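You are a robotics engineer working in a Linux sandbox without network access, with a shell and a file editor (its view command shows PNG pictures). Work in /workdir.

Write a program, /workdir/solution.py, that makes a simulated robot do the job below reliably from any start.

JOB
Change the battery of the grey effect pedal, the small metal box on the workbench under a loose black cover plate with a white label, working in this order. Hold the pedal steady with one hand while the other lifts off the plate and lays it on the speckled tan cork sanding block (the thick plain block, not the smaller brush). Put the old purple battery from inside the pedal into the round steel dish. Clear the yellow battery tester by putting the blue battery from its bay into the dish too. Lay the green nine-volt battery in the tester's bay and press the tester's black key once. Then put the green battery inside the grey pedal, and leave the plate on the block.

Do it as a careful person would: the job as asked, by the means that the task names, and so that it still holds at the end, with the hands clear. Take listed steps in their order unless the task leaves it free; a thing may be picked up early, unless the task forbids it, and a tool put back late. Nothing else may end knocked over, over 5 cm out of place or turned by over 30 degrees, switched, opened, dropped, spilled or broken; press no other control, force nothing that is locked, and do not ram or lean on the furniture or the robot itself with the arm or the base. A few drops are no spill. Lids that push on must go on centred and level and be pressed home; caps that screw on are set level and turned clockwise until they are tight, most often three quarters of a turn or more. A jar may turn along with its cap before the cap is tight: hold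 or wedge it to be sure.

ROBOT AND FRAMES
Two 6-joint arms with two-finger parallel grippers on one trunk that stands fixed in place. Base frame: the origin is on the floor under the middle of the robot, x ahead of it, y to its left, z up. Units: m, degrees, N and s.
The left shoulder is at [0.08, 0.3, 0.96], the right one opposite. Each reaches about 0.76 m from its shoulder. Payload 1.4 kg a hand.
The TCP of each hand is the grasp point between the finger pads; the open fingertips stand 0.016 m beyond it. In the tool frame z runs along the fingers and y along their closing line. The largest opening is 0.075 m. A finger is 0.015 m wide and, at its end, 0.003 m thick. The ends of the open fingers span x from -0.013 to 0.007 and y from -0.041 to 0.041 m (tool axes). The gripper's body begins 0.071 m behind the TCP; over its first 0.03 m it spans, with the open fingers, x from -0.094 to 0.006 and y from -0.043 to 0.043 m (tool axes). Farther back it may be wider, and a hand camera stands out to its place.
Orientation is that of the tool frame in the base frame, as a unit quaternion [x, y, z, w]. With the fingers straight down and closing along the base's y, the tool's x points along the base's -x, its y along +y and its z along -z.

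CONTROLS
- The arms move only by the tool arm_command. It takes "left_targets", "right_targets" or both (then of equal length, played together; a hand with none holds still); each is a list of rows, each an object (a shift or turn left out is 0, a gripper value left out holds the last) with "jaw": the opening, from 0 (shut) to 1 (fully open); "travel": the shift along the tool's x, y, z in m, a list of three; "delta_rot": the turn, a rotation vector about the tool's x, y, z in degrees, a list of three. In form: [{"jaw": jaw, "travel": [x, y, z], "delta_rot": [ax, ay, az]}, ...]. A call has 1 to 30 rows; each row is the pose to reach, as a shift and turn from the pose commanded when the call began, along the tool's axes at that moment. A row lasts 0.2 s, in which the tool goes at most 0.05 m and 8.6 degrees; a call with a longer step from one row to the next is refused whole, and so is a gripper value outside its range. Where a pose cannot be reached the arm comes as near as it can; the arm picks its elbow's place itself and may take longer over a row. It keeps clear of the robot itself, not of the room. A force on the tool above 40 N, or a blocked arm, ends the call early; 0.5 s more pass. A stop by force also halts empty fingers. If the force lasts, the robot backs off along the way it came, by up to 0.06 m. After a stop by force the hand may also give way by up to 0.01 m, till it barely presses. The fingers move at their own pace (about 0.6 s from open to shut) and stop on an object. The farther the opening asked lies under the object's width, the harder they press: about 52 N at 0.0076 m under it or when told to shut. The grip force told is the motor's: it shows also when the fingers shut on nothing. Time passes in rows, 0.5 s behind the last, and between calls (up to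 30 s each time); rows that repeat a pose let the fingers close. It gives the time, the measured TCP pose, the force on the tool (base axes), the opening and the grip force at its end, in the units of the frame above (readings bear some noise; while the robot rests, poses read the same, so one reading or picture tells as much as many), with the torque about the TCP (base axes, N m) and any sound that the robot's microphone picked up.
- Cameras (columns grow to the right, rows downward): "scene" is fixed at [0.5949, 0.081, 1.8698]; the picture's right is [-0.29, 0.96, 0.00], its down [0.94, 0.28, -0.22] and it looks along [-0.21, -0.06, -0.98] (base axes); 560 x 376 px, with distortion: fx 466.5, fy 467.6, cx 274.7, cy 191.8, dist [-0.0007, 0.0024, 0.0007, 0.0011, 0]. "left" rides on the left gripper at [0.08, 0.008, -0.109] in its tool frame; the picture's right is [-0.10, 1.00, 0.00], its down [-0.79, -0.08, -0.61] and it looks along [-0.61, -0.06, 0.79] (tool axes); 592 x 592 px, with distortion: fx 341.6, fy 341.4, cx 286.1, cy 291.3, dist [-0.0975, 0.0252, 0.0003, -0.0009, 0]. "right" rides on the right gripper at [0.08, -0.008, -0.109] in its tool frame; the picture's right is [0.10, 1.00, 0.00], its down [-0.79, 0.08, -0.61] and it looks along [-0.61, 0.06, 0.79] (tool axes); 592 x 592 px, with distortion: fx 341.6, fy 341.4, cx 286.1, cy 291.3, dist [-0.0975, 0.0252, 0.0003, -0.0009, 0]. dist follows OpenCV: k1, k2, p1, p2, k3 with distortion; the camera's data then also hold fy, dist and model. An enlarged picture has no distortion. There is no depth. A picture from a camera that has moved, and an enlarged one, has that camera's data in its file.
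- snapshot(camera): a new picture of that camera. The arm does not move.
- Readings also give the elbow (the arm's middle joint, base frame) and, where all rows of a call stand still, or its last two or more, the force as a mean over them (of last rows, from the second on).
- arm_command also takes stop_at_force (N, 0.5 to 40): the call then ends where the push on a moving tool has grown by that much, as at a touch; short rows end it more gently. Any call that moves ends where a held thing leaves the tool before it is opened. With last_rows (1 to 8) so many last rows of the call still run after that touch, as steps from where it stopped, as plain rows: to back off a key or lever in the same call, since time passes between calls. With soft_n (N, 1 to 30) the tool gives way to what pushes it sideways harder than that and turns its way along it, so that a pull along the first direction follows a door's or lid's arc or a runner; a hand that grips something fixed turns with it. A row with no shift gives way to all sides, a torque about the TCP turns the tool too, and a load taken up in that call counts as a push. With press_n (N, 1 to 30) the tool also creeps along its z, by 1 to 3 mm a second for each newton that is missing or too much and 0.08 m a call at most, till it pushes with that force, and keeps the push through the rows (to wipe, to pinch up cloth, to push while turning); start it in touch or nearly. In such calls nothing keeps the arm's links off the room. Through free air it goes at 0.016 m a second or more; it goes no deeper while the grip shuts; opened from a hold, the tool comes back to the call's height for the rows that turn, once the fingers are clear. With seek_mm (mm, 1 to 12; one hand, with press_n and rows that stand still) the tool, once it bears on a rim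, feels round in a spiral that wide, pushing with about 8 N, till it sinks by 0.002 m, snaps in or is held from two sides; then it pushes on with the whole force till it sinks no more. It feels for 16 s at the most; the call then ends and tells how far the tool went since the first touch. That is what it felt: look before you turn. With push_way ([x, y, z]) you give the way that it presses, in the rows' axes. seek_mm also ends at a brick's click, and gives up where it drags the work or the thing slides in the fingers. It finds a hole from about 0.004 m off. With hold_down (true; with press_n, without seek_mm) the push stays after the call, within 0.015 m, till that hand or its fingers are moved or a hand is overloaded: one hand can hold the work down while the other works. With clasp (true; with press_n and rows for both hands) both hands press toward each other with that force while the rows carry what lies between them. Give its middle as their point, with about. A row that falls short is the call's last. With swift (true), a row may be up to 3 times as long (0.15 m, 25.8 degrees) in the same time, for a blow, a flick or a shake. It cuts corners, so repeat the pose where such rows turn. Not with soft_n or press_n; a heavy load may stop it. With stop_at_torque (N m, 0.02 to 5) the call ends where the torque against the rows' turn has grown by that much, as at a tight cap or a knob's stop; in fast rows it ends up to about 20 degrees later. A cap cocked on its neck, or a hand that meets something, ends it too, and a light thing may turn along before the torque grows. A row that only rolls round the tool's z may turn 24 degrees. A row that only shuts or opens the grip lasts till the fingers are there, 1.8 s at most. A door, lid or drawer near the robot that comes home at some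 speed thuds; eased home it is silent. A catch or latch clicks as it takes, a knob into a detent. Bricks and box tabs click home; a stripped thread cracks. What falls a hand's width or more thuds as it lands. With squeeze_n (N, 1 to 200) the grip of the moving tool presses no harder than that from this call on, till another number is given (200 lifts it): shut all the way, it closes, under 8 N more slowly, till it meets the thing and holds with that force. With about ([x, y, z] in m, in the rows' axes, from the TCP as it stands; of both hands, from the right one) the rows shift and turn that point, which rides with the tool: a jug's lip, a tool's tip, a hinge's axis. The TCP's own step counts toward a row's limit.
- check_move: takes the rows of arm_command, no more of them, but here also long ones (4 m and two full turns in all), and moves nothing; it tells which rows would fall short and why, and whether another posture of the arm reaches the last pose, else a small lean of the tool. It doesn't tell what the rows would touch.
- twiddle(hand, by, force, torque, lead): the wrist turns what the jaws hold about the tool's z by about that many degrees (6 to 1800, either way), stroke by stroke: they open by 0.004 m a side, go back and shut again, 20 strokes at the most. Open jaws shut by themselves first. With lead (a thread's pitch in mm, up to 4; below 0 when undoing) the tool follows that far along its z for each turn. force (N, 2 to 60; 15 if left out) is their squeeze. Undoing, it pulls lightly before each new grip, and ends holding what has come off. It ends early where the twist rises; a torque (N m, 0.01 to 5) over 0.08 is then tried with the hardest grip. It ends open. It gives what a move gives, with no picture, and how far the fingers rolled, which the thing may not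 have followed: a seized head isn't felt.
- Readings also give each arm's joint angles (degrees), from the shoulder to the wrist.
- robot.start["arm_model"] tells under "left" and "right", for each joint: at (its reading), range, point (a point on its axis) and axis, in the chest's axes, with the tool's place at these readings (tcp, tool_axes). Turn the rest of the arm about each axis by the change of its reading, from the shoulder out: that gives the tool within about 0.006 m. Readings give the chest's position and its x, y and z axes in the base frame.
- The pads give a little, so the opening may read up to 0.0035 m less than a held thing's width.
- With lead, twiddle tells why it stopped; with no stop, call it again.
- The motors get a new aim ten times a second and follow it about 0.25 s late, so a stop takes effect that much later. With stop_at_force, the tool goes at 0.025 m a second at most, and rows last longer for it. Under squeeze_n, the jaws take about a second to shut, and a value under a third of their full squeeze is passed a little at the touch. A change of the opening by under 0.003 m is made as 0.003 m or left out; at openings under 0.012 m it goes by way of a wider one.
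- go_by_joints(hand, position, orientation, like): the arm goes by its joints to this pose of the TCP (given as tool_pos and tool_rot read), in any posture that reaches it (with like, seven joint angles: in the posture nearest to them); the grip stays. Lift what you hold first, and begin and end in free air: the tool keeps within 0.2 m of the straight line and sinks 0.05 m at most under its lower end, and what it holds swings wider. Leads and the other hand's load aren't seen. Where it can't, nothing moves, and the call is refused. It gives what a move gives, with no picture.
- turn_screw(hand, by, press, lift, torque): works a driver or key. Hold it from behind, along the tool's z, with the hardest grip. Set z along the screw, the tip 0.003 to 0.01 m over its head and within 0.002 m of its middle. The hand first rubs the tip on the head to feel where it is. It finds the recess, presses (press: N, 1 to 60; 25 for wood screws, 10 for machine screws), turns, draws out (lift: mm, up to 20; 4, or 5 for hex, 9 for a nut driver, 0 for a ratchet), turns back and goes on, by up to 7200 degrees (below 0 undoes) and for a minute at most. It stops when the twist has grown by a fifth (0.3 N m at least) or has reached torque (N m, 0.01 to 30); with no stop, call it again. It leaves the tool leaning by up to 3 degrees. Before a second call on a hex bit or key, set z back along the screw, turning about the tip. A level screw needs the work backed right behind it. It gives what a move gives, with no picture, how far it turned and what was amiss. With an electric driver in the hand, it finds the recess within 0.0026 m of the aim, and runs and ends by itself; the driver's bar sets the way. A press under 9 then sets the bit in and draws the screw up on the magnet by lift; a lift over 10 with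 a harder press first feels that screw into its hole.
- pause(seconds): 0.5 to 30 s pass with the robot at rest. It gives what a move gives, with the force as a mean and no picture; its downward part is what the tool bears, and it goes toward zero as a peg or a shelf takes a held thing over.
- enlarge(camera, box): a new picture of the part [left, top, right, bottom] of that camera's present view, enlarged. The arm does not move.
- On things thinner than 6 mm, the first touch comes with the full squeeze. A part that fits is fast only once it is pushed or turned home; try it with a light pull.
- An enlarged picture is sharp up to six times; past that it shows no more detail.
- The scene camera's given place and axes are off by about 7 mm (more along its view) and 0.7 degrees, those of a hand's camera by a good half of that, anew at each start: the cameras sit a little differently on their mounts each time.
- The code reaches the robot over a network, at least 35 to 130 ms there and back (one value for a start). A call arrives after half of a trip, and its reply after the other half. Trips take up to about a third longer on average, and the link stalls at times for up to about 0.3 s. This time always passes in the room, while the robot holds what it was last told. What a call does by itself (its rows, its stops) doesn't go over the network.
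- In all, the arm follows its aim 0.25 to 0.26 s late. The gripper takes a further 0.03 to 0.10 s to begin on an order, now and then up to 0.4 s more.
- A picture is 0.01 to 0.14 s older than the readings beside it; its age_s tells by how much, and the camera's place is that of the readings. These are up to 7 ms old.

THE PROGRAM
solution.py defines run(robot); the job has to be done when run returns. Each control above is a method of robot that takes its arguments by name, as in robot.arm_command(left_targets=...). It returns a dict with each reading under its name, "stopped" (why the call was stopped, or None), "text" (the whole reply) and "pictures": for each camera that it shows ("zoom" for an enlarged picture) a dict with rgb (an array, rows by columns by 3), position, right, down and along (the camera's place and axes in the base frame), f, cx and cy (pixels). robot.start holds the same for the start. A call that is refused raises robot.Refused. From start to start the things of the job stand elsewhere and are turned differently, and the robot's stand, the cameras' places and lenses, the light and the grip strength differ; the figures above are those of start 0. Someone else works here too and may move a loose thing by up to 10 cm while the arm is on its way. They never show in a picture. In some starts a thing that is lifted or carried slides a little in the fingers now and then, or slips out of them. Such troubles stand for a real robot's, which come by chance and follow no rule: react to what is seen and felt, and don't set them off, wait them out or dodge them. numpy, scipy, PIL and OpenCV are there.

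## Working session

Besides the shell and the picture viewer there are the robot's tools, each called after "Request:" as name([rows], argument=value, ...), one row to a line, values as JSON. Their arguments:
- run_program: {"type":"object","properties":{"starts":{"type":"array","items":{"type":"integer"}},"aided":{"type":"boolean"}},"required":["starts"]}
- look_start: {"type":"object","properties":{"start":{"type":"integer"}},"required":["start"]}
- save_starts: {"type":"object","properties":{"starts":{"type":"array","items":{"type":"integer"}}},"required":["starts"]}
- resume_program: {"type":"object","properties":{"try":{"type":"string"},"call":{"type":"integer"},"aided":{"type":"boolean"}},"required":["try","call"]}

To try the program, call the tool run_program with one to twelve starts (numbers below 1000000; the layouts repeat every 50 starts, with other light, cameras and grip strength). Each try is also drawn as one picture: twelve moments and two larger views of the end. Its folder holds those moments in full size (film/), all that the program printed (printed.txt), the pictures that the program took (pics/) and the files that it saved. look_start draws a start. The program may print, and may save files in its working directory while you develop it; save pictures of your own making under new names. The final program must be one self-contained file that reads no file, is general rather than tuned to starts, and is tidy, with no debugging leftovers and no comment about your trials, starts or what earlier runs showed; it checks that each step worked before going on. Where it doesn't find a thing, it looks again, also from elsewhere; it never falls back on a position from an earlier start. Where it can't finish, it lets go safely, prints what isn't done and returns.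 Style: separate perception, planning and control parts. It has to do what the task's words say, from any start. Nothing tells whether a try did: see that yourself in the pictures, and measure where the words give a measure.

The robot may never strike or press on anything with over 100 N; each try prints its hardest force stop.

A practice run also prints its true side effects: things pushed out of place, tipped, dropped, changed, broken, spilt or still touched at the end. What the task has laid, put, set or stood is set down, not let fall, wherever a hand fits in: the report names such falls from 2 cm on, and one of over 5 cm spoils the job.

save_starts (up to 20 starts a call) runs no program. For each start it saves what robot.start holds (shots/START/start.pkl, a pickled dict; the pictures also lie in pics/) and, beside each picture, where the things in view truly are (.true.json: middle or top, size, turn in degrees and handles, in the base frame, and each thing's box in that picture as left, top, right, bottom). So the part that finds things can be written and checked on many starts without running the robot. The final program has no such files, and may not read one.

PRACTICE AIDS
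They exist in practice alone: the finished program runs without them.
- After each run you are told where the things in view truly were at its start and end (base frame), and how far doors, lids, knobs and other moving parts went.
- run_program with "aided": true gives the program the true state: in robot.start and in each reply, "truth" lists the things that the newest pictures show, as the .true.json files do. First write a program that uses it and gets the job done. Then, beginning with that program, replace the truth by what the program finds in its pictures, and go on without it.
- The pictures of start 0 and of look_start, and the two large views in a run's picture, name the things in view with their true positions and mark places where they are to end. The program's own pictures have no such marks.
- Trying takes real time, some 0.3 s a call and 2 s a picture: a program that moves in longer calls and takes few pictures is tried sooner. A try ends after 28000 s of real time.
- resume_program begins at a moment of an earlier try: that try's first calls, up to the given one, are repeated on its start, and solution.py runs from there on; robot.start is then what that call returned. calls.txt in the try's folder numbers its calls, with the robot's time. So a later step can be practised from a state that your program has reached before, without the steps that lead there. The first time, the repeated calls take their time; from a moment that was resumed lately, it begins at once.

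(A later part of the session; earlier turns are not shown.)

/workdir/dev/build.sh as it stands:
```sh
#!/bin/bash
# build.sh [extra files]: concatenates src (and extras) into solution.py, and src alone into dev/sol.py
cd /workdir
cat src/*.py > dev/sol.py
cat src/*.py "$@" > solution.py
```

```bash
cd /workdir; cat src/70_job.py dev/dbg.py dev/replay.py
```

```text
# ======================================================================================
# Control: the job
# ======================================================================================

class Job:
    """The steps of the battery change; each checks its result and may be tried again."""

    def __init__(self, robot):
        self.robot, self.scene = robot, Scene()
        self.planner = Planner(self.scene)
        self.crew = Crew(robot, self.planner)
        self.lookout = Lookout(robot, self.scene, self.planner, self.crew)
        self.false_alarms, self.hold_opening, self.key_pressed = 0, None, False

    def persist(self, step, *arguments):
        """Carry out a step; after a mishap, draw back, take stock and begin it again."""
        self.false_alarms, mishap = 0, None
        for _ in range(9):
            try:
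                if mishap:
                    self.recover(mishap)
                return step(*arguments)
            except (Mishap, self.robot.Refused) as error:
                mishap = error
                print(f"Trying again: {error.args[0]}.")
        raise Stuck(mishap.args[0])

    def recover(self, mishap):
        if isinstance(mishap, Slip):
            lost = mishap.args[1]
            lost.pose, lost.fell = self.scene.settled(lost), True
        for hand in self.crew.free():
            self.crew.withdraw(hand)
        if isinstance(mishap, Misplaced):
            self.false_alarms += 1
            self.lookout.survey()

    def setback(self, hand, reason):
        """A mishap that speaks against the hand's present pose."""
        self.planner.setbacks.append(hand.pose)
        return Mishap(reason)

    def approach(self, move, aim, tolerance, last_gap):
        """Line the hand up over aim(), which is asked anew after each look.

        It looks from on high, from just over the things nearby, and from `last_gap` over the aim.
        """
        hand, anchor, planned = move.hand, move.anchor, aim()
        wanted = [anchor] * (anchor in self.scene.things)
        entry = max(last_gap, self.planner.headroom(planned, hand.tip_balls()))

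        def check():
            self.lookout.look(hand, *wanted)
            shift, angle = aim().gap(planned)
            if shift > 0.015 or angle > 10 or wanted and not anchor.measured and self.false_alarms < 3:
                self.planner.setbacks.append(planned)
                raise Misplaced(f"the {anchor.name} is not where it was")

        self.crew.travel(hand, hand.angles(planned.raised(entry)))
        check()
        hand.follow([hand.angles(aim().raised(entry))], 0.06)
        for gap in (entry, last_gap) if entry > last_gap + 8 * MM else (entry,):
            if gap < entry:
                hand.lower(aim().raised(gap).p, slack=np.inf)
            for _ in range(5):
                check()
                if hand.steer(aim().raised(gap), tolerance):
                    break

    def pick(self, move):
        hand, thing = move.hand, move.anchor

        def aim():
            return thing.pose @ move.tool

        hand.open(move.opening)
        depth = thing.top - lowest(hand.tip_balls(), aim())
        spare = (move.opening - width_at(thing, move.tool)) / 2
        self.approach(move, aim, float(np.clip(spare / 3, 0.6 * MM, 1.2 * MM)), depth + 6 * MM)
        if hand.lower(aim().p, max(0.0, 7.5 * MM - depth), depth / 3) > max(0.55 * depth, 1.8 * MM):
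            thing.doubt = thing.doubt + TOUCHED
            raise self.setback(hand, f"the fingers do not get round the {thing.name}")
        lift = self.planner.lift(thing, thing.pose)
        hand.take(thing, 60)
        self.scene.opened |= thing is self.scene.plate
        hand.rise(lift)

    def put(self, hand, stop, goal):
        """Set the hand's load down at a stop on the way to the goal, or at the goal itself."""
        thing, balls = hand.load, hand.load.shape.balls
        self.lookout.look(hand)
        choice = self.planner.set_down(self.crew.free(), hand, stop, goal, self.crew.fixed())
        if choice is None:
            raise Stuck(f"there is no place for the {thing.name}")
        move, stop = choice
        spot = move.tool @ hand.grip.inverse()

        def aim(R=None):
            """The planned tool pose, shifted for how the load now sits in the fingers."""
            tool, wanted = move.anchor.pose @ move.tool, move.anchor.pose @ spot
            tool = Pose(tool.p, tool.R if R is None else R)
            actual = tool @ hand.grip.inverse()
            return tool.shifted([*(wanted.p - actual.p)[:2], lowest(balls, wanted) - lowest(balls, actual)])

        self.approach(move, aim, stop.tolerance, self.planner.lift(thing, move.anchor.pose @ spot))
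        if hand.lower(aim(hand.pose.R).p, push=4 * MM, slack=3 * MM) > 5.5 * MM:
            raise self.setback(hand, f"the {thing.name} meets something on its way down")
        hand.open(move.opening)
        thing.pose, thing.fell = self.scene.settled(thing), False
        self.crew.withdraw(hand)

    def move(self, thing, goal):
        """Get a thing to its goal, and see that it is there."""
        crew, lookout, hand = self.crew, self.lookout, self.crew.carrier()
        for detours in range(6):
            stop = None
            if not thing.held:
                self.release_pedal()
                lookout.inspect(thing, hand)
                if goal.anchor.pose is not None and goal.met(thing) and not thing.fell:
                    return
            if not goal.anchor.measured:
                lookout.inspect(goal.anchor)
            if thing is self.scene.plate and not thing.held:
                self.lift_plate(goal)
            if not thing.held:
                carry = self.planner.next_carry(crew.hands, thing, goal, detours)
                if carry is None and goal.met(thing):
                    return
                if carry is None:
                    raise Stuck(f"no hand can take the {thing.name} to the {goal.anchor.name}")
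                pick, stop = carry
                self.pick(pick)
            hand = crew.carrier()
            self.put(hand, stop, goal)
        raise Stuck(f"the {thing.name} does not get to the {goal.anchor.name}")

    def lift_plate(self, goal):
        """Hold the pedal and take the plate. Once that is off, it may be taken without a hold."""
        if not self.scene.pedal.measured:
            self.lookout.inspect(self.scene.pedal)
        pair = self.planner.hold_and_pick(self.crew.hands, goal)
        if pair:
            self.hold_pedal(pair[0])
            self.pick(pair[1])
        elif not self.scene.opened:
            raise Stuck("the pedal cannot be held while its plate is lifted")

    def hold_pedal(self, move):
        crew, hand, pedal = self.crew, move.hand, move.anchor
        self.lookout.inspect(pedal, hand)
        hand.open(move.opening)
        self.approach(move, lambda: pedal.pose @ move.tool, 1.0 * MM, 15 * MM)
        if hand.lower((pedal.pose @ move.tool).p, slack=2.5 * MM) > 4 * MM:
            raise self.setback(hand, "the fingers do not get round the pedal's wall")
        hand.drive.jaws(0.0, 12)
        for thing in (pedal, self.scene.plate):
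            thing.doubt = thing.doubt + ROUGH
        if not 1.0 * MM < hand.drive.opening < move.opening - 2 * MM:
            hand.open(move.opening)
            raise self.setback(hand, "the fingers missed the pedal's wall")
        crew.holder, self.hold_opening = hand, move.opening

    def release_pedal(self):
        hand, self.crew.holder = self.crew.holder, None
        if hand is not None:
            hand.open(self.hold_opening)
            self.scene.pedal.doubt = ROUGH
            self.crew.withdraw(hand)

    def test_battery(self):
        """Lay the green battery in the bay and press the key; its click tells that it went down."""
        tester = self.scene.tester
        if self.key_pressed:
            return
        bay = InBay(self.scene, tester)
        self.move(self.scene.green, bay)
        move = min(filter(None, map(self.planner.press, self.crew.hands)), key=lambda m: m.cost, default=None)
        if move is None:
            raise Stuck("no hand reaches the tester's key")
        hand = move.hand
        hand.open(0.0)
        self.approach(move, lambda: tester.pose @ move.tool, 1.2 * MM, 9 * MM)
        if not bay.met(self.scene.green):
            raise Misplaced("the green battery is no longer in the bay")
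        hand.drive.sounds.clear()
        try:
            for push in (12 * MM, 24 * MM):
                if not any("click" in sound for sound in hand.drive.sounds):
                    hand.lower((tester.pose @ move.tool).p, push, np.inf)
            pressed_at = hand.pose
            hand.rise(0.02)
        finally:
            self.key_pressed = any("click" in sound for sound in hand.drive.sounds)
        if not self.key_pressed:
            self.planner.setbacks.append(pressed_at)
            raise Mishap("the key did not click")

    def review(self, goals):
        """See from above that all is where it was put, and mend what is not."""
        seen = self.lookout.survey()
        for thing, goal in goals:
            if thing not in seen or not goal.met(thing):
                self.move(thing, goal)

    def clear_hands(self):
        """Set down whatever is held, let go of the pedal and draw the hands back."""
        carrier = self.crew.carrier()
        if carrier:
            try:
                self.put(carrier, None, OnBench(self.scene, self.planner.stops(carrier.pose.p)))
            except (Mishap, Stuck):
                if carrier.load is not None:
                    self.put_down_here(carrier)
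        self.release_pedal()
        self.crew.park(*self.crew.idle())

    def put_down_here(self, hand):
        gap = lowest(hand.balls(), hand.pose) - self.scene.support(hand.load.pose.p)
        hand.lower(hand.pose.p - Z * gap, push=6 * MM)
        hand.open(min(OPENING, hand.drive.opening + 8 * MM))
        self.crew.withdraw(hand)

    def steps(self):
        """What is to be done, in its order: (words, method, arguments)."""
        scene = self.scene
        goals = [(scene.plate, OnBlock(scene, scene.block)), (scene.purple, InDish(scene, scene.dish)),
                 (scene.blue, InDish(scene, scene.dish)), (scene.green, InPedal(scene, scene.pedal))]
        return [("look over the bench", self.lookout.get_ready, ()),
                ("hold the pedal and lay its plate on the block", self.move, goals[0]),
                ("put the purple battery into the dish", self.move, goals[1]),
                ("put the blue battery into the dish", self.move, goals[2]),
                ("test the green battery", self.test_battery, ()),
                ("put the green battery into the pedal", self.move, goals[3]),
                ("check the result", self.review, (goals,))]

    def run(self):
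        to_do = self.steps()
        try:
            while to_do:
                self.persist(to_do[0][1], *to_do[0][2])
                to_do.pop(0)
        except Stuck as reason:
            print(f"Stopping: {reason}.")
        try:
            self.persist(self.clear_hands)
        except Stuck:
            to_do.append(("draw the hands back",))
        print("Not done: " + "; ".join(step[0] for step in to_do) if to_do else "The battery is changed.")


def run(robot):
    Job(robot).run()
# ---- debugging harness (not part of the final program)
import pickle, time, traceback, builtins
np.set_printoptions(suppress=True,precision=1,linewidth=200)
_out=open('trace.txt','w')
def note(*a): builtins.print(*a,file=_out,flush=True)
_NAMES={'grey effect pedal':'pedal','pedal base plate':'plate','battery tester':'tester','sanding block':'block','steel parts dish':'dish','old nine-volt battery':'purple battery','blue nine-volt battery':'blue battery','green nine-volt battery':'green battery'}
class Spy:
    def __init__(s,robot): s.r=robot; s.start=robot.start; s.Refused=robot.Refused; s.n=0; s.truth={}; s.pic=None; s.views=[]
    def __getattr__(s,n):
        def f(**k):
            r=getattr(s.r,n)(**k); s.n+=1
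            for t in r.get('truth',[]) or []:
                if t['name'] in _NAMES: s.truth[_NAMES[t['name']]]=t
            if r.get('pictures'): s.pic=list(r['pictures'].values())[0]; s.picn=s.n
            if n=='arm_command':
                h='left' if 'left_targets' in k else 'right'; rows=k[h+'_targets']
                extra=[f'{kk}={str(v)[:160]}' for kk,v in r.items() if v and not kk.startswith(('left_','right_','chest','text','pictures','clock','truth','left joints','right joints'))]
                note(f"   #{s.n} t={r['clock']:.0f} {h} rows={len(rows)}",f"jaw={rows[-1]['jaw']*75:.1f}" if 'jaw' in rows[-1] else '',np.array(r[h+'_tool_pos'])*1e3,'w=%.1f g=%.0f F='%(r[h+'_gripper_width']*1e3,r[h+'_gripper_force']),np.array(r[h+'_contact_force']),*extra)
            return r
        return f
def _ypr(T):
    y=T.R[:,1]; yaw=math.degrees(math.atan2(-y[0],y[1])); f=turn(Z,yaw)[:,0]; z=T.R[:,2]
    return f'yaw {yaw:.0f} pitch {math.degrees(math.atan2(z@f,-z[2])):.0f} roll {math.degrees(math.asin(y[2])):.0f}'
def _mv(m):
    if m is None: return 'None'
    T=m.anchor.pose@m.tool
    return f'{m.hand.side} {m.anchor.name} cost {m.cost:.2f} at {T.p*1e3} {_ypr(T)} open {m.opening*1e3:.0f}'
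def _wrap(cls,name,before=None,after=None):
    f=getattr(cls,name)
    def g(self,*a,**k):
        if before: before(self,*a,**k)
        t=time.process_time(); r=f(self,*a,**k)
        if after: after(self,r,time.process_time()-t,*a,**k)
        return r
    setattr(cls,name,g)
_fits=[]
for _n in('search','refine'): _wrap(Fit,_n,after=lambda f,r,t,*a,**k:_fits.append(f) if not _fits or _fits[-1] is not f else None)
def _draw(job,tag):
    if not _fits: return
    im=np.uint8(255*(_fits[-1].view.rgb[:,:,::-1]/255)**0.8); im[_fits[-1].view.covered]//=2; im=cv2.resize(im,None,fx=1.5,fy=1.5,interpolation=cv2.INTER_CUBIC); done=set()
    for f in _fits[::-1]:
        for t,e in zip(f.things,f.edges()):
            if t.name in done or not len(e): continue
            done.add(t.name); o,s=e.match(f.view,2)
            for p,oo,ss in zip(e.pixels,o,s):
                q=(p+.5)*1.5-.5; cv2.circle(im,(int(q[0]*16),int(q[1]*16)),16,(0,255,0) if ss>.5 and abs(oo)<1.5 else (0,0,255),-1,cv2.LINE_AA,4)
    cv2.imwrite(f'v{job.robot.picn:03d}_{tag}.jpg',im,[1,88])
def _things(job,seen):
    Q={}
    for f in _fits:
        for t in f.things:
            if t.name in f.matched: Q[t.name]=(f.quality(t),f.seen[t.name])
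    o=[]
    for t in job.scene.things:
        if t.name in Q:
            tr=job.robot.truth.get(t.name); e=''
            if tr and t.pose is not None: e=f" e{(t.pose.p-tr['centre'])*1e3}{wrap(t.pose.yaw-tr['yaw'],360 if 'batt' in t.name else 180):.0f}" if t.name!='dish' else f" e{(t.pose.p-tr['centre'])*1e3}"
            o.append(f"{t.name[:3]}{'' if t in seen else '*' if t.held else '?'} {Q[t.name][0]:.2f}/{Q[t.name][1]}{e}")
    return ' | '.join(o)
_looks=[]
def _save(L,kind,hand,w):
    def P(p): return None if p is None else (p.p.copy(),p.R.copy())
    _looks.append(dict(kind=kind,side=hand and hand.side,wanted=[t.name for t in w],opened=L.scene.opened,things=[(t.name,P(t.pose),t.doubt.copy(),t.held) for t in L.scene.things],trust={t.name:t.trust for t in L.scene.things},
        hands={h.side:dict(q=h.drive.q.copy(),opening=h.drive.opening,state=h.calibration.state.copy(),cov=h.calibration.cov.copy(),last=h.calibration.last,mount=P(h.mount),gains=h.gains,load=h.load and h.load.name,grip=P(h.grip),firm=P(h.firm_grip)) for h in L.crew.hands},gains=L.gains))
def _keep(L):
    p=dict(L.robot.pic); p['rgb']=cv2.imencode('.jpg',p['rgb'][:,:,::-1],[1,97,cv2.IMWRITE_JPEG_SAMPLING_FACTOR,cv2.IMWRITE_JPEG_SAMPLING_FACTOR_444])[1]
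    _looks[-1].update(pic=p,n=L.robot.picn,truth=dict(L.robot.truth),after=[(t.name,t.pose and (t.pose.p,t.pose.R)) for t in L.scene.things])
def _prelook(job,hand,*w): _fits.clear(); hand.before=hand.pose; _save(job,'look',hand,w)
def _look(job,seen,t,hand,*w):
    note(f'  look #{job.robot.picn} {hand.side} {t:.1f}s corr',hand.before.twist_to(hand.pose)*np.r_[[1e3]*3,[57.3]*3],_things(job,seen)); _draw(job,hand.side); _keep(job)
    if hand.load is not None: G=hand.grip.inverse(); note('     grip',G.p*1e3,'SLID' if hand.grip is hand.firm_grip else '',_ypr(hand.pose),'load tilt',np.degrees(np.arcsin(hand.load.pose.R[2,:2])))
_wrap(Lookout,'look',_prelook,_look)
_wrap(Lookout,'survey',lambda j:(_fits.clear(),j.crew.park(*j.crew.idle()),_save(j,'survey',None,())),lambda j,seen,t:(note(f'  survey #{j.robot.picn} {t:.1f}s',_things(j,seen)),_draw(j,'scene'),_keep(j)))
_wrap(Hand,'calibrate_mount',lambda h:_fits.clear(),lambda h,r,t:note('  mount',h.side,r,h.mount.p*1e3,_fits[-1].quality(_fits[-1].things[0])))
_wrap(Hand,'steer',lambda h,g,tol:note('  steer miss',h.miss(g)*[1e3,1e3,1e3,1],'angle %.1f'%h.pose.gap(g)[1]))
_wrap(Hand,'lower',None,lambda h,r,t,p,*a,**k:note('  lowered; off by',(h.pose.p-p)*1e3,a,k))
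_wrap(Job,'approach',lambda j,m,*a,**k:note(' approach',_mv(m)))
_wrap(Planner,'next_carry',None,lambda j,r,t,*a:note(f' plan {t:.1f}s',r and (_mv(r[0]),'->',r[1].anchor.name,getattr(r[1],'places',[''])[0])))
_wrap(Job,'move',lambda j,t,*a,**k:note('MOVE',t.name))
_wrap(Lookout,'inspect',lambda j,t,*a,**k:note('INSPECT',t.name))
def print(*a): builtins.print(*a); note('PRINT',*a)
def main(spy): Job(spy).run()
def run(robot):
    t=time.time(); spy=Spy(robot)
    try: main(spy)
    except Exception: note(traceback.format_exc()); builtins.print(traceback.format_exc()[-500:])
    pickle.dump(dict(start={k:v for k,v in robot.start.items() if k!='pictures'},looks=_looks),open('looks.pkl','wb'))
    note('TRUTH',*[f"{k[:3]} {np.array(v['centre'])*1e3} yaw {v.get('yaw')} tilt {v.get('tilt')};" for k,v in spy.truth.items()])
    builtins.print('real time %.0f'%(time.time()-t))
"""Offline replay of one look: replay(run, n) rebuilds the state and calls Lookout.look again."""
import sys,os; sys.path.insert(0,'/workdir/dev')
src=open('/workdir/dev/sol.py').read()+open('/workdir/dev/dbg.py').read().replace("open('trace.txt','w')","__import__('sys').stdout")
exec(src)
import glob
os.makedirs('/tmp/rp',exist_ok=True)
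class Fake:
    Refused=RuntimeError
    def __init__(s,start,L): s.start=start; s.L=L; s.truth=L['truth']; s.picn=L['n']; s.pic=dict(L['pic']); s.pic['rgb']=cv2.imdecode(L['pic']['rgb'],1)[:,:,::-1].copy()
    def snapshot(s,camera): return {'pictures':{camera:s.pic}}
def load(run):
    return pickle.load(open(glob.glob(f'/workdir/runs/{run}*/looks.pkl')[0],'rb'))
def rebuild(D,n):
    L=next(l for l in D['looks'] if l.get('n')==n); start=dict(D['start'])
    start['pictures']=pickle.load(open('/workdir/shots/0/start.pkl','rb'))['pictures']
    job=Job(Fake(start,L)); P=lambda p:None if p is None else Pose(*p)
    job.scene.opened=L['opened']; by={t.name:t for t in job.scene.things}
    for name,p,d,h in L['things']: by[name].pose,by[name].doubt,by[name].held=P(p),d,h
    for name,v in L.get('trust',{}).items(): by[name].trust=v
    for h in job.crew.hands:
        s=L['hands'][h.side]; h.drive.q,h.drive.opening=s['q'],s['opening']; c=h.calibration; c.state,c.cov,c.last=s['state'].copy(),s['cov'].copy(),s['last']
        h.mount,h.gains,h.load,h.grip,h.firm_grip=P(s['mount']),s['gains'],by.get(s['load']),P(s['grip']),P(s['firm'])
    job.lookout.gains=L['gains']; job.crew.park=lambda *a:None
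    return job,L,by
def replay(D,n):
    job,L,by=rebuild(D,n); os.chdir('/tmp/rp')
    if L['kind']=='look': job.lookout.look(getattr(job.crew,L['side']),*[by[w] for w in L['wanted']])
    else: job.lookout.survey()
    return job
if __name__=='__main__':
    D=load(sys.argv[1])
    for n in (map(int,sys.argv[2:]) if sys.argv[2:] else [l['n'] for l in D['looks'] if 'n' in l]): replay(D,n)
```

```bash
cd /workdir; dev/build.sh dev/dbg.py; cat dev/t27.py; OMP_NUM_THREADS=1 timeout 200 python3 dev/t27.py 016_start4 016_start2
```

```text
from replay import *
ims=[]
for run in sys.argv[1:]:
    D=load(run); L=[l for l in D['looks'] if l['kind']=='survey' and 'n' in l][0]; job,L,by=rebuild(D,L['n'])
    v=View(job.robot.pic); 
    for h in job.crew.hands: h.hide_in(v)
    v.balance(); ch=Overhead(v,v.pose,BENCH); im=np.uint8(np.clip(ch.rgb[:,:,::-1],0,255)).copy(); im[~ch.valid]//=3
    for xy,room in Scene.bare_places(v,v.pose):
        c=((xy-ch.CORNER)/MM).astype(int); cv2.circle(im,(int(c[1]),int(c[0])),2,(0,0,255) if room<.04 else (0,255,0),-1)
    ims.append(im)
cv2.imwrite('/workdir/view/a.png',np.vstack(ims))
```

View /workdir/view/a.png

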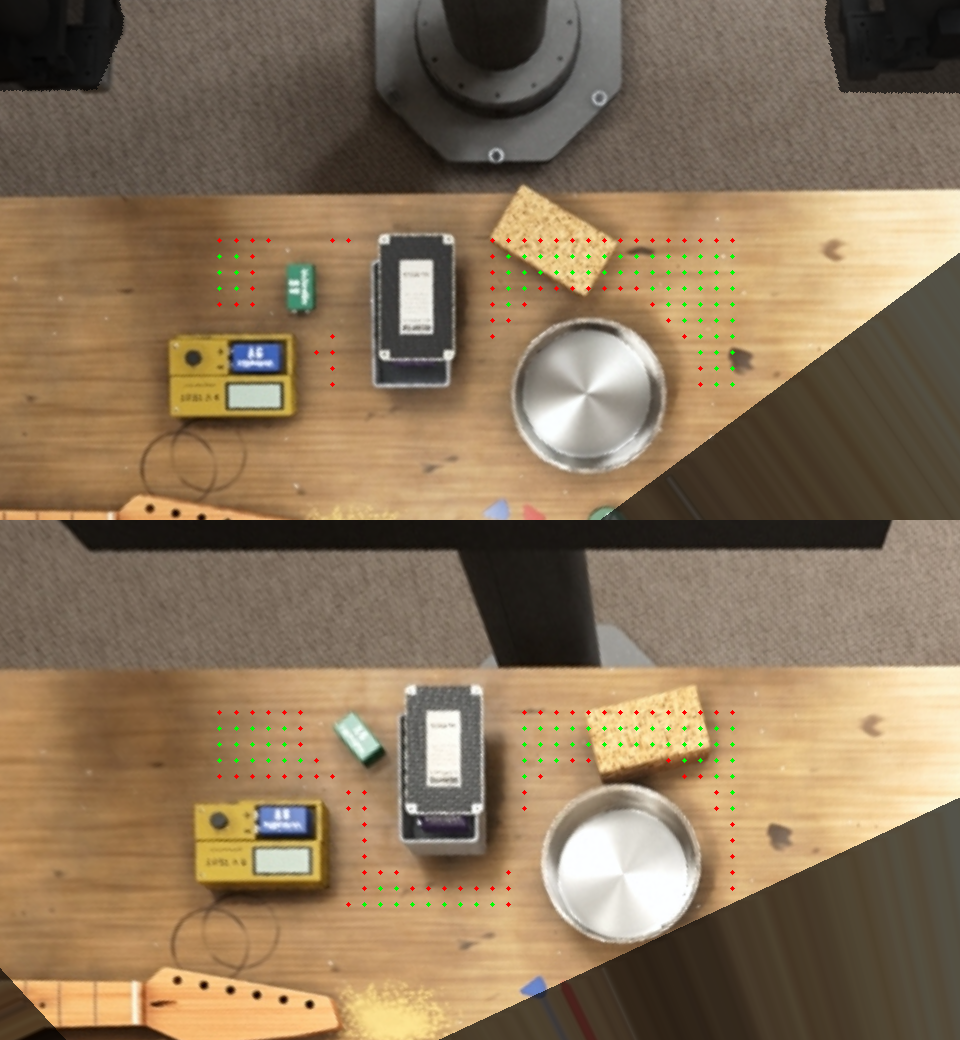

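Request:
run_program(starts=[4,7,9,10,11,12,13,14], aided=true)

```text
start 4: the program ran to its end; ended at 451 s after 257 calls; force stops 0; side effects: none; picture: runs/017_start4/film.png
truly, at the start (base frame, m): grey effect pedal middle [0.52, -0.07, 0.904], turned 0.0 degrees; pedal base plate middle [0.495, -0.064, 0.929], turned 0.0 degrees; sanding block middle [0.44, 0.068, 0.895], turned -122.0 degrees; old nine-volt battery middle [0.548, -0.071, 0.904], turned -90.0 degrees; steel parts dish middle [0.591, 0.1, 0.901], turned -83.0 degrees; blue nine-volt battery middle [0.552, -0.225, 0.902], turned -90.0 degrees; green nine-volt battery middle [0.485, -0.183, 0.888], turned 0.0 degrees; tester bay top [0.552, -0.223, 0.894], turned -90.0 degrees; battery test key middle [0.552, -0.285, 0.909], slid to -0.0 (shut 0.0, open 0.002); grey pedal jack middle [0.496, -0.109, 0.902], turned to 0.0 degrees (shut 0.0, open 8.0); battery tester middle [0.57, -0.25, 0.893], turned -90.0 degrees
truly, at the end (base frame, m): grey effect pedal middle [0.52, -0.069, 0.904], turned -1.0 degrees; pedal base plate middle [0.442, 0.064, 0.911], turned -32.0 degrees; sanding block middle [0.44, 0.068, 0.895], turned -122.0 degrees; old nine-volt battery middle [0.573, 0.082, 0.902], turned -150.0 degrees; steel parts dish middle [0.591, 0.1, 0.901], turned -83.0 degrees; blue nine-volt battery middle [0.611, 0.118, 0.902], turned -32.0 degrees; green nine-volt battery middle [0.549, -0.069, 0.904], turned -90.0 degrees; tester bay top [0.557, -0.225, 0.894], turned -91.0 degrees; battery test key middle [0.555, -0.287, 0.909], slid to -0.0 (shut 0.0, open 0.002); battery tester middle [0.573, -0.252, 0.893], turned -91.0 degrees; grey pedal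 jack middle [0.495, -0.108, 0.902], turned to 0.0 degrees (shut 0.0, open 8.0)
truly, parts that move: battery test key slides from 0 (shut) to 2 (open) mm: -0 at the start, -0 to 2 on the way, -0 at the end; grey pedal jack turns from 0 (shut) to 8 (open) degrees: 0 at the start, 0 to 0 on the way, 0 at the end
Trying again: the purple battery is not where it was.
Trying again: the green battery slipped out of the right hand.
The battery is changed.
real time 513

start 7: the program ran to its end; ended at 318 s after 127 calls; force stops 0; side effects: none; picture: runs/017_start7/film.png
truly, at the start (base frame, m): grey effect pedal middle [0.47, -0.02, 0.904], turned 0.0 degrees; pedal base plate middle [0.445, -0.014, 0.929], turned 0.0 degrees; sanding block middle [0.398, 0.261, 0.895], turned 146.0 degrees; old nine-volt battery middle [0.498, -0.021, 0.904], turned -90.0 degrees; steel parts dish middle [0.55, 0.15, 0.901], turned -90.0 degrees; blue nine-volt battery middle [0.502, -0.175, 0.902], turned -90.0 degrees; green nine-volt battery middle [0.425, -0.187, 0.888], turned -85.0 degrees; tester bay top [0.502, -0.173, 0.894], turned -90.0 degrees; battery test key middle [0.502, -0.235, 0.909], slid to -0.0 (shut 0.0, open 0.002); battery tester middle [0.52, -0.2, 0.893], turned -90.0 degrees; grey pedal jack middle [0.446, -0.059, 0.902], turned to 0.0 degrees (shut 0.0, open 8.0); pot holding block middle [0.675, 0.305, 0.895], turned -90.0 degrees; red hookup wire middle [0.675, 0.288, 0.908], turned -90.0 degrees; desoldering wick middle [0.691, 0.164, 0.884], turned -20.0 degrees; volume pot middle [0.675, 0.32, 0.903], turned -90.0 degrees; red plectrum middle [0.664, 0.095, 0.881], turned -60.0 degrees
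truly, at the end (base frame, m): grey effect pedal middle [0.47, -0.02, 0.904], turned 0.0 degrees; pedal base plate middle [0.371, 0.041, 0.881], turned 28.0 degrees; sanding block middle [0.398, 0.261, 0.895], turned 146.0 degrees; old nine-volt battery middle [0.498, -0.022, 0.904], turned -90.0 degrees; steel parts dish middle [0.55, 0.15, 0.901], turned -90.0 degrees; blue nine-volt battery middle [0.502, -0.175, 0.902], turned -90.0 degrees; green nine-volt battery middle [0.425, -0.187, 0.888], turned -85.0 degrees; tester bay top [0.502, -0.173, 0.894], turned -90.0 degrees; battery test key middle [0.502, -0.235, 0.909], slid to -0.0 (shut 0.0, open 0.002); battery tester middle [0.52, -0.2, 0.893], turned -90.0 degrees; grey pedal jack middle [0.446, -0.059, 0.902], turned to 0.0 degrees (shut 0.0, open 8.0); volume pot middle [0.675, 0.32, 0.903], turned -90.0 degrees; pot holding block middle [0.675, 0.305, 0.895], turned -90.0 degrees; red hookup wire middle [0.675, 0.288, 0.908], turned -90.0 degrees
truly, parts that move: battery test key slides from 0 (shut) to 2 (open) mm: -0 at the start, -0 to -0 on the way, -0 at the end; grey pedal jack turns from 0 (shut) to 8 (open) degrees: 0 at the start, 0 to 0 on the way, 0 at the end; top bench drawer slides from 0 (shut) to 360 (open) mm: 0 at the start, 0 to 0 on the way, 0 at the end
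Trying again: the left hand missed the plate.
Stopping: the plate cannot be found.
Not done: hold the pedal and lay its plate on the block; put the purple battery into the dish; put the blue battery into the dish; test the green battery; put the green battery into the pedal; check the result
real time 371

start 9: the program ran to its end; ended at 283 s after 179 calls; force stops 0; side effects: none; picture: runs/017_start9/film.png
truly, at the start (base frame, m): grey effect pedal middle [0.47, -0.02, 0.904], turned 0.0 degrees; pedal base plate middle [0.445, -0.014, 0.929], turned 0.0 degrees; sanding block middle [0.381, 0.161, 0.895], turned -52.0 degrees; old nine-volt battery middle [0.498, -0.021, 0.904], turned -90.0 degrees; steel parts dish middle [0.54, 0.135, 0.901], turned 3.0 degrees; blue nine-volt battery middle [0.502, -0.175, 0.902], turned -90.0 degrees; green nine-volt battery middle [0.427, -0.134, 0.888], turned -3.0 degrees; tester bay top [0.502, -0.173, 0.894], turned -90.0 degrees; battery test key middle [0.502, -0.235, 0.909], slid to -0.0 (shut 0.0, open 0.002); battery tester middle [0.52, -0.2, 0.893], turned -90.0 degrees; top bench drawer middle [0.535, -0.62, 0.76], slid to 0.0 (shut 0.0, open 0.36); red plectrum middle [0.664, 0.095, 0.881], turned -60.0 degrees; spare guitar neck middle [0.678, -0.459, 0.89], turned -90.0 degrees; blue plectrum middle [0.66, 0.059, 0.881], turned 10.0 degrees
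truly, at the end (base frame, m): grey effect pedal middle [0.469, -0.02, 0.904], turned 0.0 degrees; pedal base plate middle [0.384, 0.16, 0.911], turned -53.0 degrees; old nine-volt battery middle [0.56, 0.115, 0.902], turned 30.0 degrees; steel parts dish middle [0.54, 0.135, 0.901], turned 3.0 degrees; blue nine-volt battery middle [0.516, 0.137, 0.902], turned -119.0 degrees; green nine-volt battery middle [0.501, -0.02, 0.904], turned -90.0 degrees; tester bay top [0.501, -0.173, 0.894], turned -89.0 degrees; battery test key middle [0.501, -0.235, 0.909], slid to -0.0 (shut 0.0, open 0.002); battery tester middle [0.518, -0.2, 0.893], turned -89.0 degrees; grey pedal jack middle [0.445, -0.059, 0.902], turned to 0.0 degrees (shut 0.0, open 8.0); volume pot middle [0.675, 0.32, 0.903], turned -90.0 degrees; pot holding block middle [0.675, 0.305, 0.895], turned -90.0 degrees; red hookup wire middle [0.675, 0.288, 0.908], turned -90.0 degrees
truly, parts that move: battery test key slides from 0 (shut) to 2 (open) mm: -0 at the start, -0 to 2 on the way, -0 at the end; top bench drawer slides from 0 (shut) to 360 (open) mm: 0 at the start, 0 to 0 on the way, 0 at the end; grey pedal jack turns from 0 (shut) to 8 (open) degrees: 0 at the start, 0 to 0 on the way, 0 at the end
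The battery is changed.
real time 338

start 10: the program ran to its end; ended at 375 s after 222 calls; force stops 0; side effects: none; picture: runs/017_start10/film.png
truly, at the start (base frame, m): grey effect pedal middle [0.47, -0.02, 0.904], turned 0.0 degrees; pedal base plate middle [0.445, -0.014, 0.929], turned 0.0 degrees; sanding block middle [0.375, 0.134, 0.895], turned -88.0 degrees; old nine-volt battery middle [0.498, -0.021, 0.904], turned -90.0 degrees; steel parts dish middle [0.55, 0.15, 0.901], turned -90.0 degrees; blue nine-volt battery middle [0.502, -0.175, 0.902], turned -90.0 degrees; green nine-volt battery middle [0.44, -0.134, 0.888], turned -47.0 degrees; tester bay top [0.502, -0.173, 0.894], turned -90.0 degrees; battery test key middle [0.502, -0.235, 0.909], slid to -0.0 (shut 0.0, open 0.002); battery tester middle [0.52, -0.2, 0.893], turned -90.0 degrees; grey pedal jack middle [0.446, -0.059, 0.902], turned to 0.0 degrees (shut 0.0, open 8.0); desoldering wick middle [0.691, 0.164, 0.884], turned -20.0 degrees; scorched soldering board middle [0.715, 0.315, 0.883], turned -90.0 degrees; top bench drawer middle [0.535, -0.62, 0.76], slid to 0.0 (shut 0.0, open 0.36); red plectrum middle [0.664, 0.095, 0.881], turned -60.0 degrees; spare guitar neck middle [0.678, -0.459, 0.89], turned -90.0 degrees
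truly, at the end (base frame, m): grey effect pedal middle [0.471, -0.02, 0.904], turned 0.0 degrees; pedal base plate middle [0.375, 0.134, 0.911], turned -87.0 degrees; sanding block middle [0.375, 0.134, 0.895], turned -87.0 degrees; old nine-volt battery middle [0.526, 0.258, 0.902], turned -60.0 degrees; steel parts dish middle [0.505, 0.238, 0.901], turned -93.0 degrees; blue nine-volt battery middle [0.48, 0.238, 0.902], turned -90.0 degrees; green nine-volt battery middle [0.501, -0.02, 0.904], turned -90.0 degrees; tester bay top [0.498, -0.171, 0.894], turned -89.0 degrees; battery test key middle [0.499, -0.232, 0.909], slid to -0.0 (shut 0.0, open 0.002); battery tester middle [0.516, -0.197, 0.893], turned -89.0 degrees; grey pedal jack middle [0.447, -0.058, 0.902], turned to 0.0 degrees (shut 0.0, open 8.0); volume pot middle [0.675, 0.32, 0.903], turned -90.0 degrees; pot holding block middle [0.675, 0.305, 0.895], turned -90.0 degrees
truly, parts that move: battery test key slides from 0 (shut) to 2 (open) mm: -0 at the start, -0 to 2 on the way, -0 at the end; grey pedal jack turns from 0 (shut) to 8 (open) degrees: 0 at the start, 0 to 0 on the way, 0 at the end; top bench drawer slides from 0 (shut) to 360 (open) mm: 0 at the start, 0 to 0 on the way, 0 at the end
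Trying again: the dish is not where it was.
The battery is changed.
real time 400

start 11: the program ran to its end; ended at 336 s after 196 calls; force stops 0; side effects: none; picture: runs/017_start11/film.png
truly, at the start (base frame, m): grey effect pedal middle [0.52, 0.03, 0.904], turned 0.0 degrees; pedal base plate middle [0.495, 0.036, 0.929], turned 0.0 degrees; sanding block middle [0.445, 0.181, 0.895], turned 4.0 degrees; old nine-volt battery middle [0.548, 0.029, 0.904], turned -90.0 degrees; steel parts dish middle [0.6, 0.2, 0.901], turned -90.0 degrees; blue nine-volt battery middle [0.552, -0.125, 0.902], turned -90.0 degrees; green nine-volt battery middle [0.443, -0.059, 0.888], turned -170.0 degrees; tester bay top [0.552, -0.123, 0.894], turned -90.0 degrees; battery test key middle [0.552, -0.185, 0.909], slid to -0.0 (shut 0.0, open 0.002); battery tester middle [0.57, -0.15, 0.893], turned -90.0 degrees; top bench drawer middle [0.585, -0.57, 0.76], slid to 0.0 (shut 0.0, open 0.36); red plectrum middle [0.714, 0.145, 0.881], turned -60.0 degrees; spare guitar neck middle [0.728, -0.409, 0.89], turned -90.0 degrees; blue plectrum middle [0.71, 0.109, 0.881], turned 10.0 degrees
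truly, at the end (base frame, m): grey effect pedal middle [0.52, 0.03, 0.904], turned 0.0 degrees; pedal base plate middle [0.451, 0.181, 0.911], turned 5.0 degrees; old nine-volt battery middle [0.6, 0.175, 0.902], turned -1.0 degrees; steel parts dish middle [0.6, 0.2, 0.901], turned -90.0 degrees; blue nine-volt battery middle [0.584, 0.218, 0.902], turned -151.0 degrees; green nine-volt battery middle [0.549, 0.031, 0.904], turned -79.0 degrees; tester bay top [0.553, -0.123, 0.894], turned -90.0 degrees; battery test key middle [0.553, -0.184, 0.909], slid to -0.0 (shut 0.0, open 0.002); battery tester middle [0.571, -0.149, 0.893], turned -90.0 degrees; grey pedal jack middle [0.496, -0.009, 0.902], turned to 0.0 degrees (shut 0.0, open 8.0)
truly, parts that move: battery test key slides from 0 (shut) to 2 (open) mm: -0 at the start, -0 to 2 on the way, -0 at the end; top bench drawer slides from 0 (shut) to 360 (open) mm: 0 at the start, 0 to 0 on the way, 0 at the end; grey pedal jack turns from 0 (shut) to 8 (open) degrees: 0 at the start, 0 to 0 on the way, 0 at the end
The battery is changed.
real time 383

start 12: the program ran to its end; ended at 485 s after 246 calls; force stops 0; side effects: none; picture: runs/017_start12/film.png
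truly, at the start (base frame, m): grey effect pedal middle [0.47, 0.03, 0.904], turned 0.0 degrees; pedal base plate middle [0.445, 0.036, 0.929], turned 0.0 degrees; sanding block middle [0.397, 0.188, 0.895], turned 53.0 degrees; old nine-volt battery middle [0.498, 0.029, 0.904], turned -90.0 degrees; steel parts dish middle [0.55, 0.2, 0.901], turned -90.0 degrees; blue nine-volt battery middle [0.502, -0.125, 0.902], turned -90.0 degrees; green nine-volt battery middle [0.454, -0.076, 0.888], turned 90.0 degrees; tester bay top [0.502, -0.123, 0.894], turned -90.0 degrees; battery test key middle [0.502, -0.185, 0.909], slid to -0.0 (shut 0.0, open 0.002); battery tester middle [0.52, -0.15, 0.893], turned -90.0 degrees; desoldering wick middle [0.691, 0.214, 0.884], turned -20.0 degrees; top bench drawer middle [0.535, -0.57, 0.76], slid to 0.0 (shut 0.0, open 0.36); red plectrum middle [0.664, 0.145, 0.881], turned -60.0 degrees; blue plectrum middle [0.66, 0.109, 0.881], turned 10.0 degrees; spare guitar neck middle [0.678, -0.409, 0.89], turned -90.0 degrees; scorched soldering board middle [0.715, 0.365, 0.883], turned -90.0 degrees
truly, at the end (base frame, m): grey effect pedal middle [0.475, 0.039, 0.904], turned -10.0 degrees; pedal base plate middle [0.398, 0.187, 0.911], turned 53.0 degrees; old nine-volt battery middle [0.571, 0.22, 0.902], turned -60.0 degrees; steel parts dish middle [0.55, 0.2, 0.901], turned -90.0 degrees; blue nine-volt battery middle [0.534, 0.18, 0.902], turned -60.0 degrees; green nine-volt battery middle [0.502, 0.036, 0.904], turned -100.0 degrees; tester bay top [0.503, -0.123, 0.894], turned -90.0 degrees; battery test key middle [0.503, -0.185, 0.909], slid to -0.0 (shut 0.0, open 0.002); battery tester middle [0.521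, -0.15, 0.893], turned -90.0 degrees; grey pedal jack middle [0.444, 0.005, 0.902], turned to 0.0 degrees (shut 0.0, open 8.0); volume pot middle [0.675, 0.37, 0.903], turned -90.0 degrees; red hookup wire middle [0.675, 0.338, 0.908], turned -90.0 degrees; pot holding block middle [0.675, 0.355, 0.895], turned -90.0 degrees
truly, parts that move: battery test key slides from 0 (shut) to 2 (open) mm: -0 at the start, -0 to 2 on the way, -0 at the end; top bench drawer slides from 0 (shut) to 360 (open) mm: 0 at the start, 0 to 0 on the way, 0 at the end; second bench drawer slides from 0 (shut) to 360 (open) mm: 0 at the start, 0 to 0 on the way, 0 at the end; grey pedal jack turns from 0 (shut) to 8 (open) degrees: 0 at the start, 0 to 0 on the way, 0 at the end
Trying again: the right arm does not reach there.
Trying again: the plate is not where it was.
Trying again: the green battery is not where it was.
The battery is changed.
real time 483

start 13: the program ran to its end; ended at 309 s after 168 calls; force stops 0; side effects: none; picture: runs/017_start13/film.png
truly, at the start (base frame, m): grey effect pedal middle [0.42, 0.03, 0.904], turned 0.0 degrees; pedal base plate middle [0.395, 0.036, 0.929], turned 0.0 degrees; sanding block middle [0.324, 0.187, 0.895], turned -92.0 degrees; old nine-volt battery middle [0.448, 0.029, 0.904], turned -90.0 degrees; steel parts dish middle [0.5, 0.2, 0.901], turned -90.0 degrees; blue nine-volt battery middle [0.452, -0.125, 0.902], turned -90.0 degrees; green nine-volt battery middle [0.322, -0.113, 0.888], turned 103.0 degrees; tester bay top [0.452, -0.123, 0.894], turned -90.0 degrees; battery test key middle [0.452, -0.185, 0.909], slid to -0.0 (shut 0.0, open 0.002); red hookup wire middle [0.625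, 0.338, 0.908], turned -90.0 degrees; volume pot middle [0.625, 0.37, 0.903], turned -90.0 degrees; pot holding block middle [0.625, 0.355, 0.895], turned -90.0 degrees; desoldering wick middle [0.641, 0.214, 0.884], turned -20.0 degrees; red plectrum middle [0.614, 0.145, 0.881], turned -60.0 degrees; top bench drawer middle [0.485, -0.57, 0.76], slid to 0.0 (shut 0.0, open 0.36); blue plectrum middle [0.61, 0.109, 0.881], turned 10.0 degrees
truly, at the end (base frame, m): grey effect pedal middle [0.421, 0.029, 0.904], turned 0.0 degrees; pedal base plate middle [0.327, 0.185, 0.911], turned -93.0 degrees; old nine-volt battery middle [0.52, 0.181, 0.902], turned 29.0 degrees; steel parts dish middle [0.5, 0.2, 0.901], turned -90.0 degrees; blue nine-volt battery middle [0.483, 0.219, 0.902], turned 29.0 degrees; green nine-volt battery middle [0.452, 0.031, 0.904], turned -90.0 degrees; tester bay top [0.455, -0.122, 0.894], turned -91.0 degrees; battery test key middle [0.453, -0.184, 0.909], slid to -0.0 (shut 0.0, open 0.002); battery tester middle [0.472, -0.149, 0.893], turned -91.0 degrees; volume pot middle [0.625, 0.37, 0.903], turned -90.0 degrees; red hookup wire middle [0.625, 0.338, 0.908], turned -90.0 degrees; pot holding block middle [0.625, 0.355, 0.895], turned -90.0 degrees; grey pedal jack middle [0.397, -0.009, 0.902], turned to 0.0 degrees (shut 0.0, open 8.0); spare guitar neck middle [0.628, -0.409, 0.89], turned -90.0 degrees; desoldering wick middle [0.641, 0.214, 0.884], turned -20.0 degrees; red plectrum middle [0.614, 0.145, 0.881], turned -60.0 degrees
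truly, parts that move: battery test key slides from 0 (shut) to 2 (open) mm: -0 at the start, -0 to 2 on the way, -0 at the end; top bench drawer slides from 0 (shut) to 360 (open) mm: 0 at the start, 0 to 0 on the way, 0 at the end; grey pedal jack turns from 0 (shut) to 8 (open) degrees: 0 at the start, 0 to 0 on the way, 0 at the end
The battery is changed.
real time 332

start 14: the program ran to its end; ended at 356 s after 206 calls; force stops 0; side effects: none; picture: runs/017_start14/film.png
truly, at the start (base frame, m): grey effect pedal middle [0.52, -0.02, 0.904], turned 0.0 degrees; pedal base plate middle [0.495, -0.014, 0.929], turned 0.0 degrees; sanding block middle [0.452, 0.178, 0.895], turned 52.0 degrees; old nine-volt battery middle [0.548, -0.021, 0.904], turned -90.0 degrees; steel parts dish middle [0.6, 0.15, 0.901], turned -90.0 degrees; blue nine-volt battery middle [0.552, -0.175, 0.902], turned -90.0 degrees; green nine-volt battery middle [0.432, -0.122, 0.888], turned 123.0 degrees; tester bay top [0.552, -0.173, 0.894], turned -90.0 degrees; battery test key middle [0.552, -0.235, 0.909], slid to -0.0 (shut 0.0, open 0.002); battery tester middle [0.57, -0.2, 0.893], turned -90.0 degrees; grey pedal jack middle [0.496, -0.059, 0.902], turned to 0.0 degrees (shut 0.0, open 8.0); pot holding block middle [0.725, 0.305, 0.895], turned -90.0 degrees; volume pot middle [0.725, 0.32, 0.903], turned -90.0 degrees; red hookup wire middle [0.725, 0.288, 0.908], turned -90.0 degrees; desoldering wick middle [0.741, 0.164, 0.884], turned -20.0 degrees; top bench drawer middle [0.585, -0.62, 0.76], slid to 0.0 (shut 0.0, open 0.36)
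truly, at the end (base frame, m): grey effect pedal middle [0.518, -0.021, 0.904], turned 1.0 degrees; pedal base plate middle [0.452, 0.179, 0.911], turned 52.0 degrees; sanding block middle [0.452, 0.178, 0.895], turned 51.0 degrees; old nine-volt battery middle [0.603, 0.126, 0.902], turned 0.0 degrees; steel parts dish middle [0.6, 0.15, 0.901], turned -90.0 degrees; blue nine-volt battery middle [0.585, 0.17, 0.902], turned -179.0 degrees; green nine-volt battery middle [0.548, -0.02, 0.904], turned -89.0 degrees; tester bay top [0.552, -0.174, 0.894], turned -89.0 degrees; battery test key middle [0.553, -0.236, 0.909], slid to -0.0 (shut 0.0, open 0.002); battery tester middle [0.57, -0.2, 0.893], turned -89.0 degrees; grey pedal jack middle [0.495, -0.06, 0.902], turned to 0.0 degrees (shut 0.0, open 8.0)
truly, parts that move: battery test key slides from 0 (shut) to 2 (open) mm: -0 at the start, -0 to 2 on the way, -0 at the end; grey pedal jack turns from 0 (shut) to 8 (open) degrees: 0 at the start, 0 to 0 on the way, 0 at the end; top bench drawer slides from 0 (shut) to 360 (open) mm: 0 at the start, 0 to 0 on the way, 0 at the end
The battery is changed.
real time 378
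```

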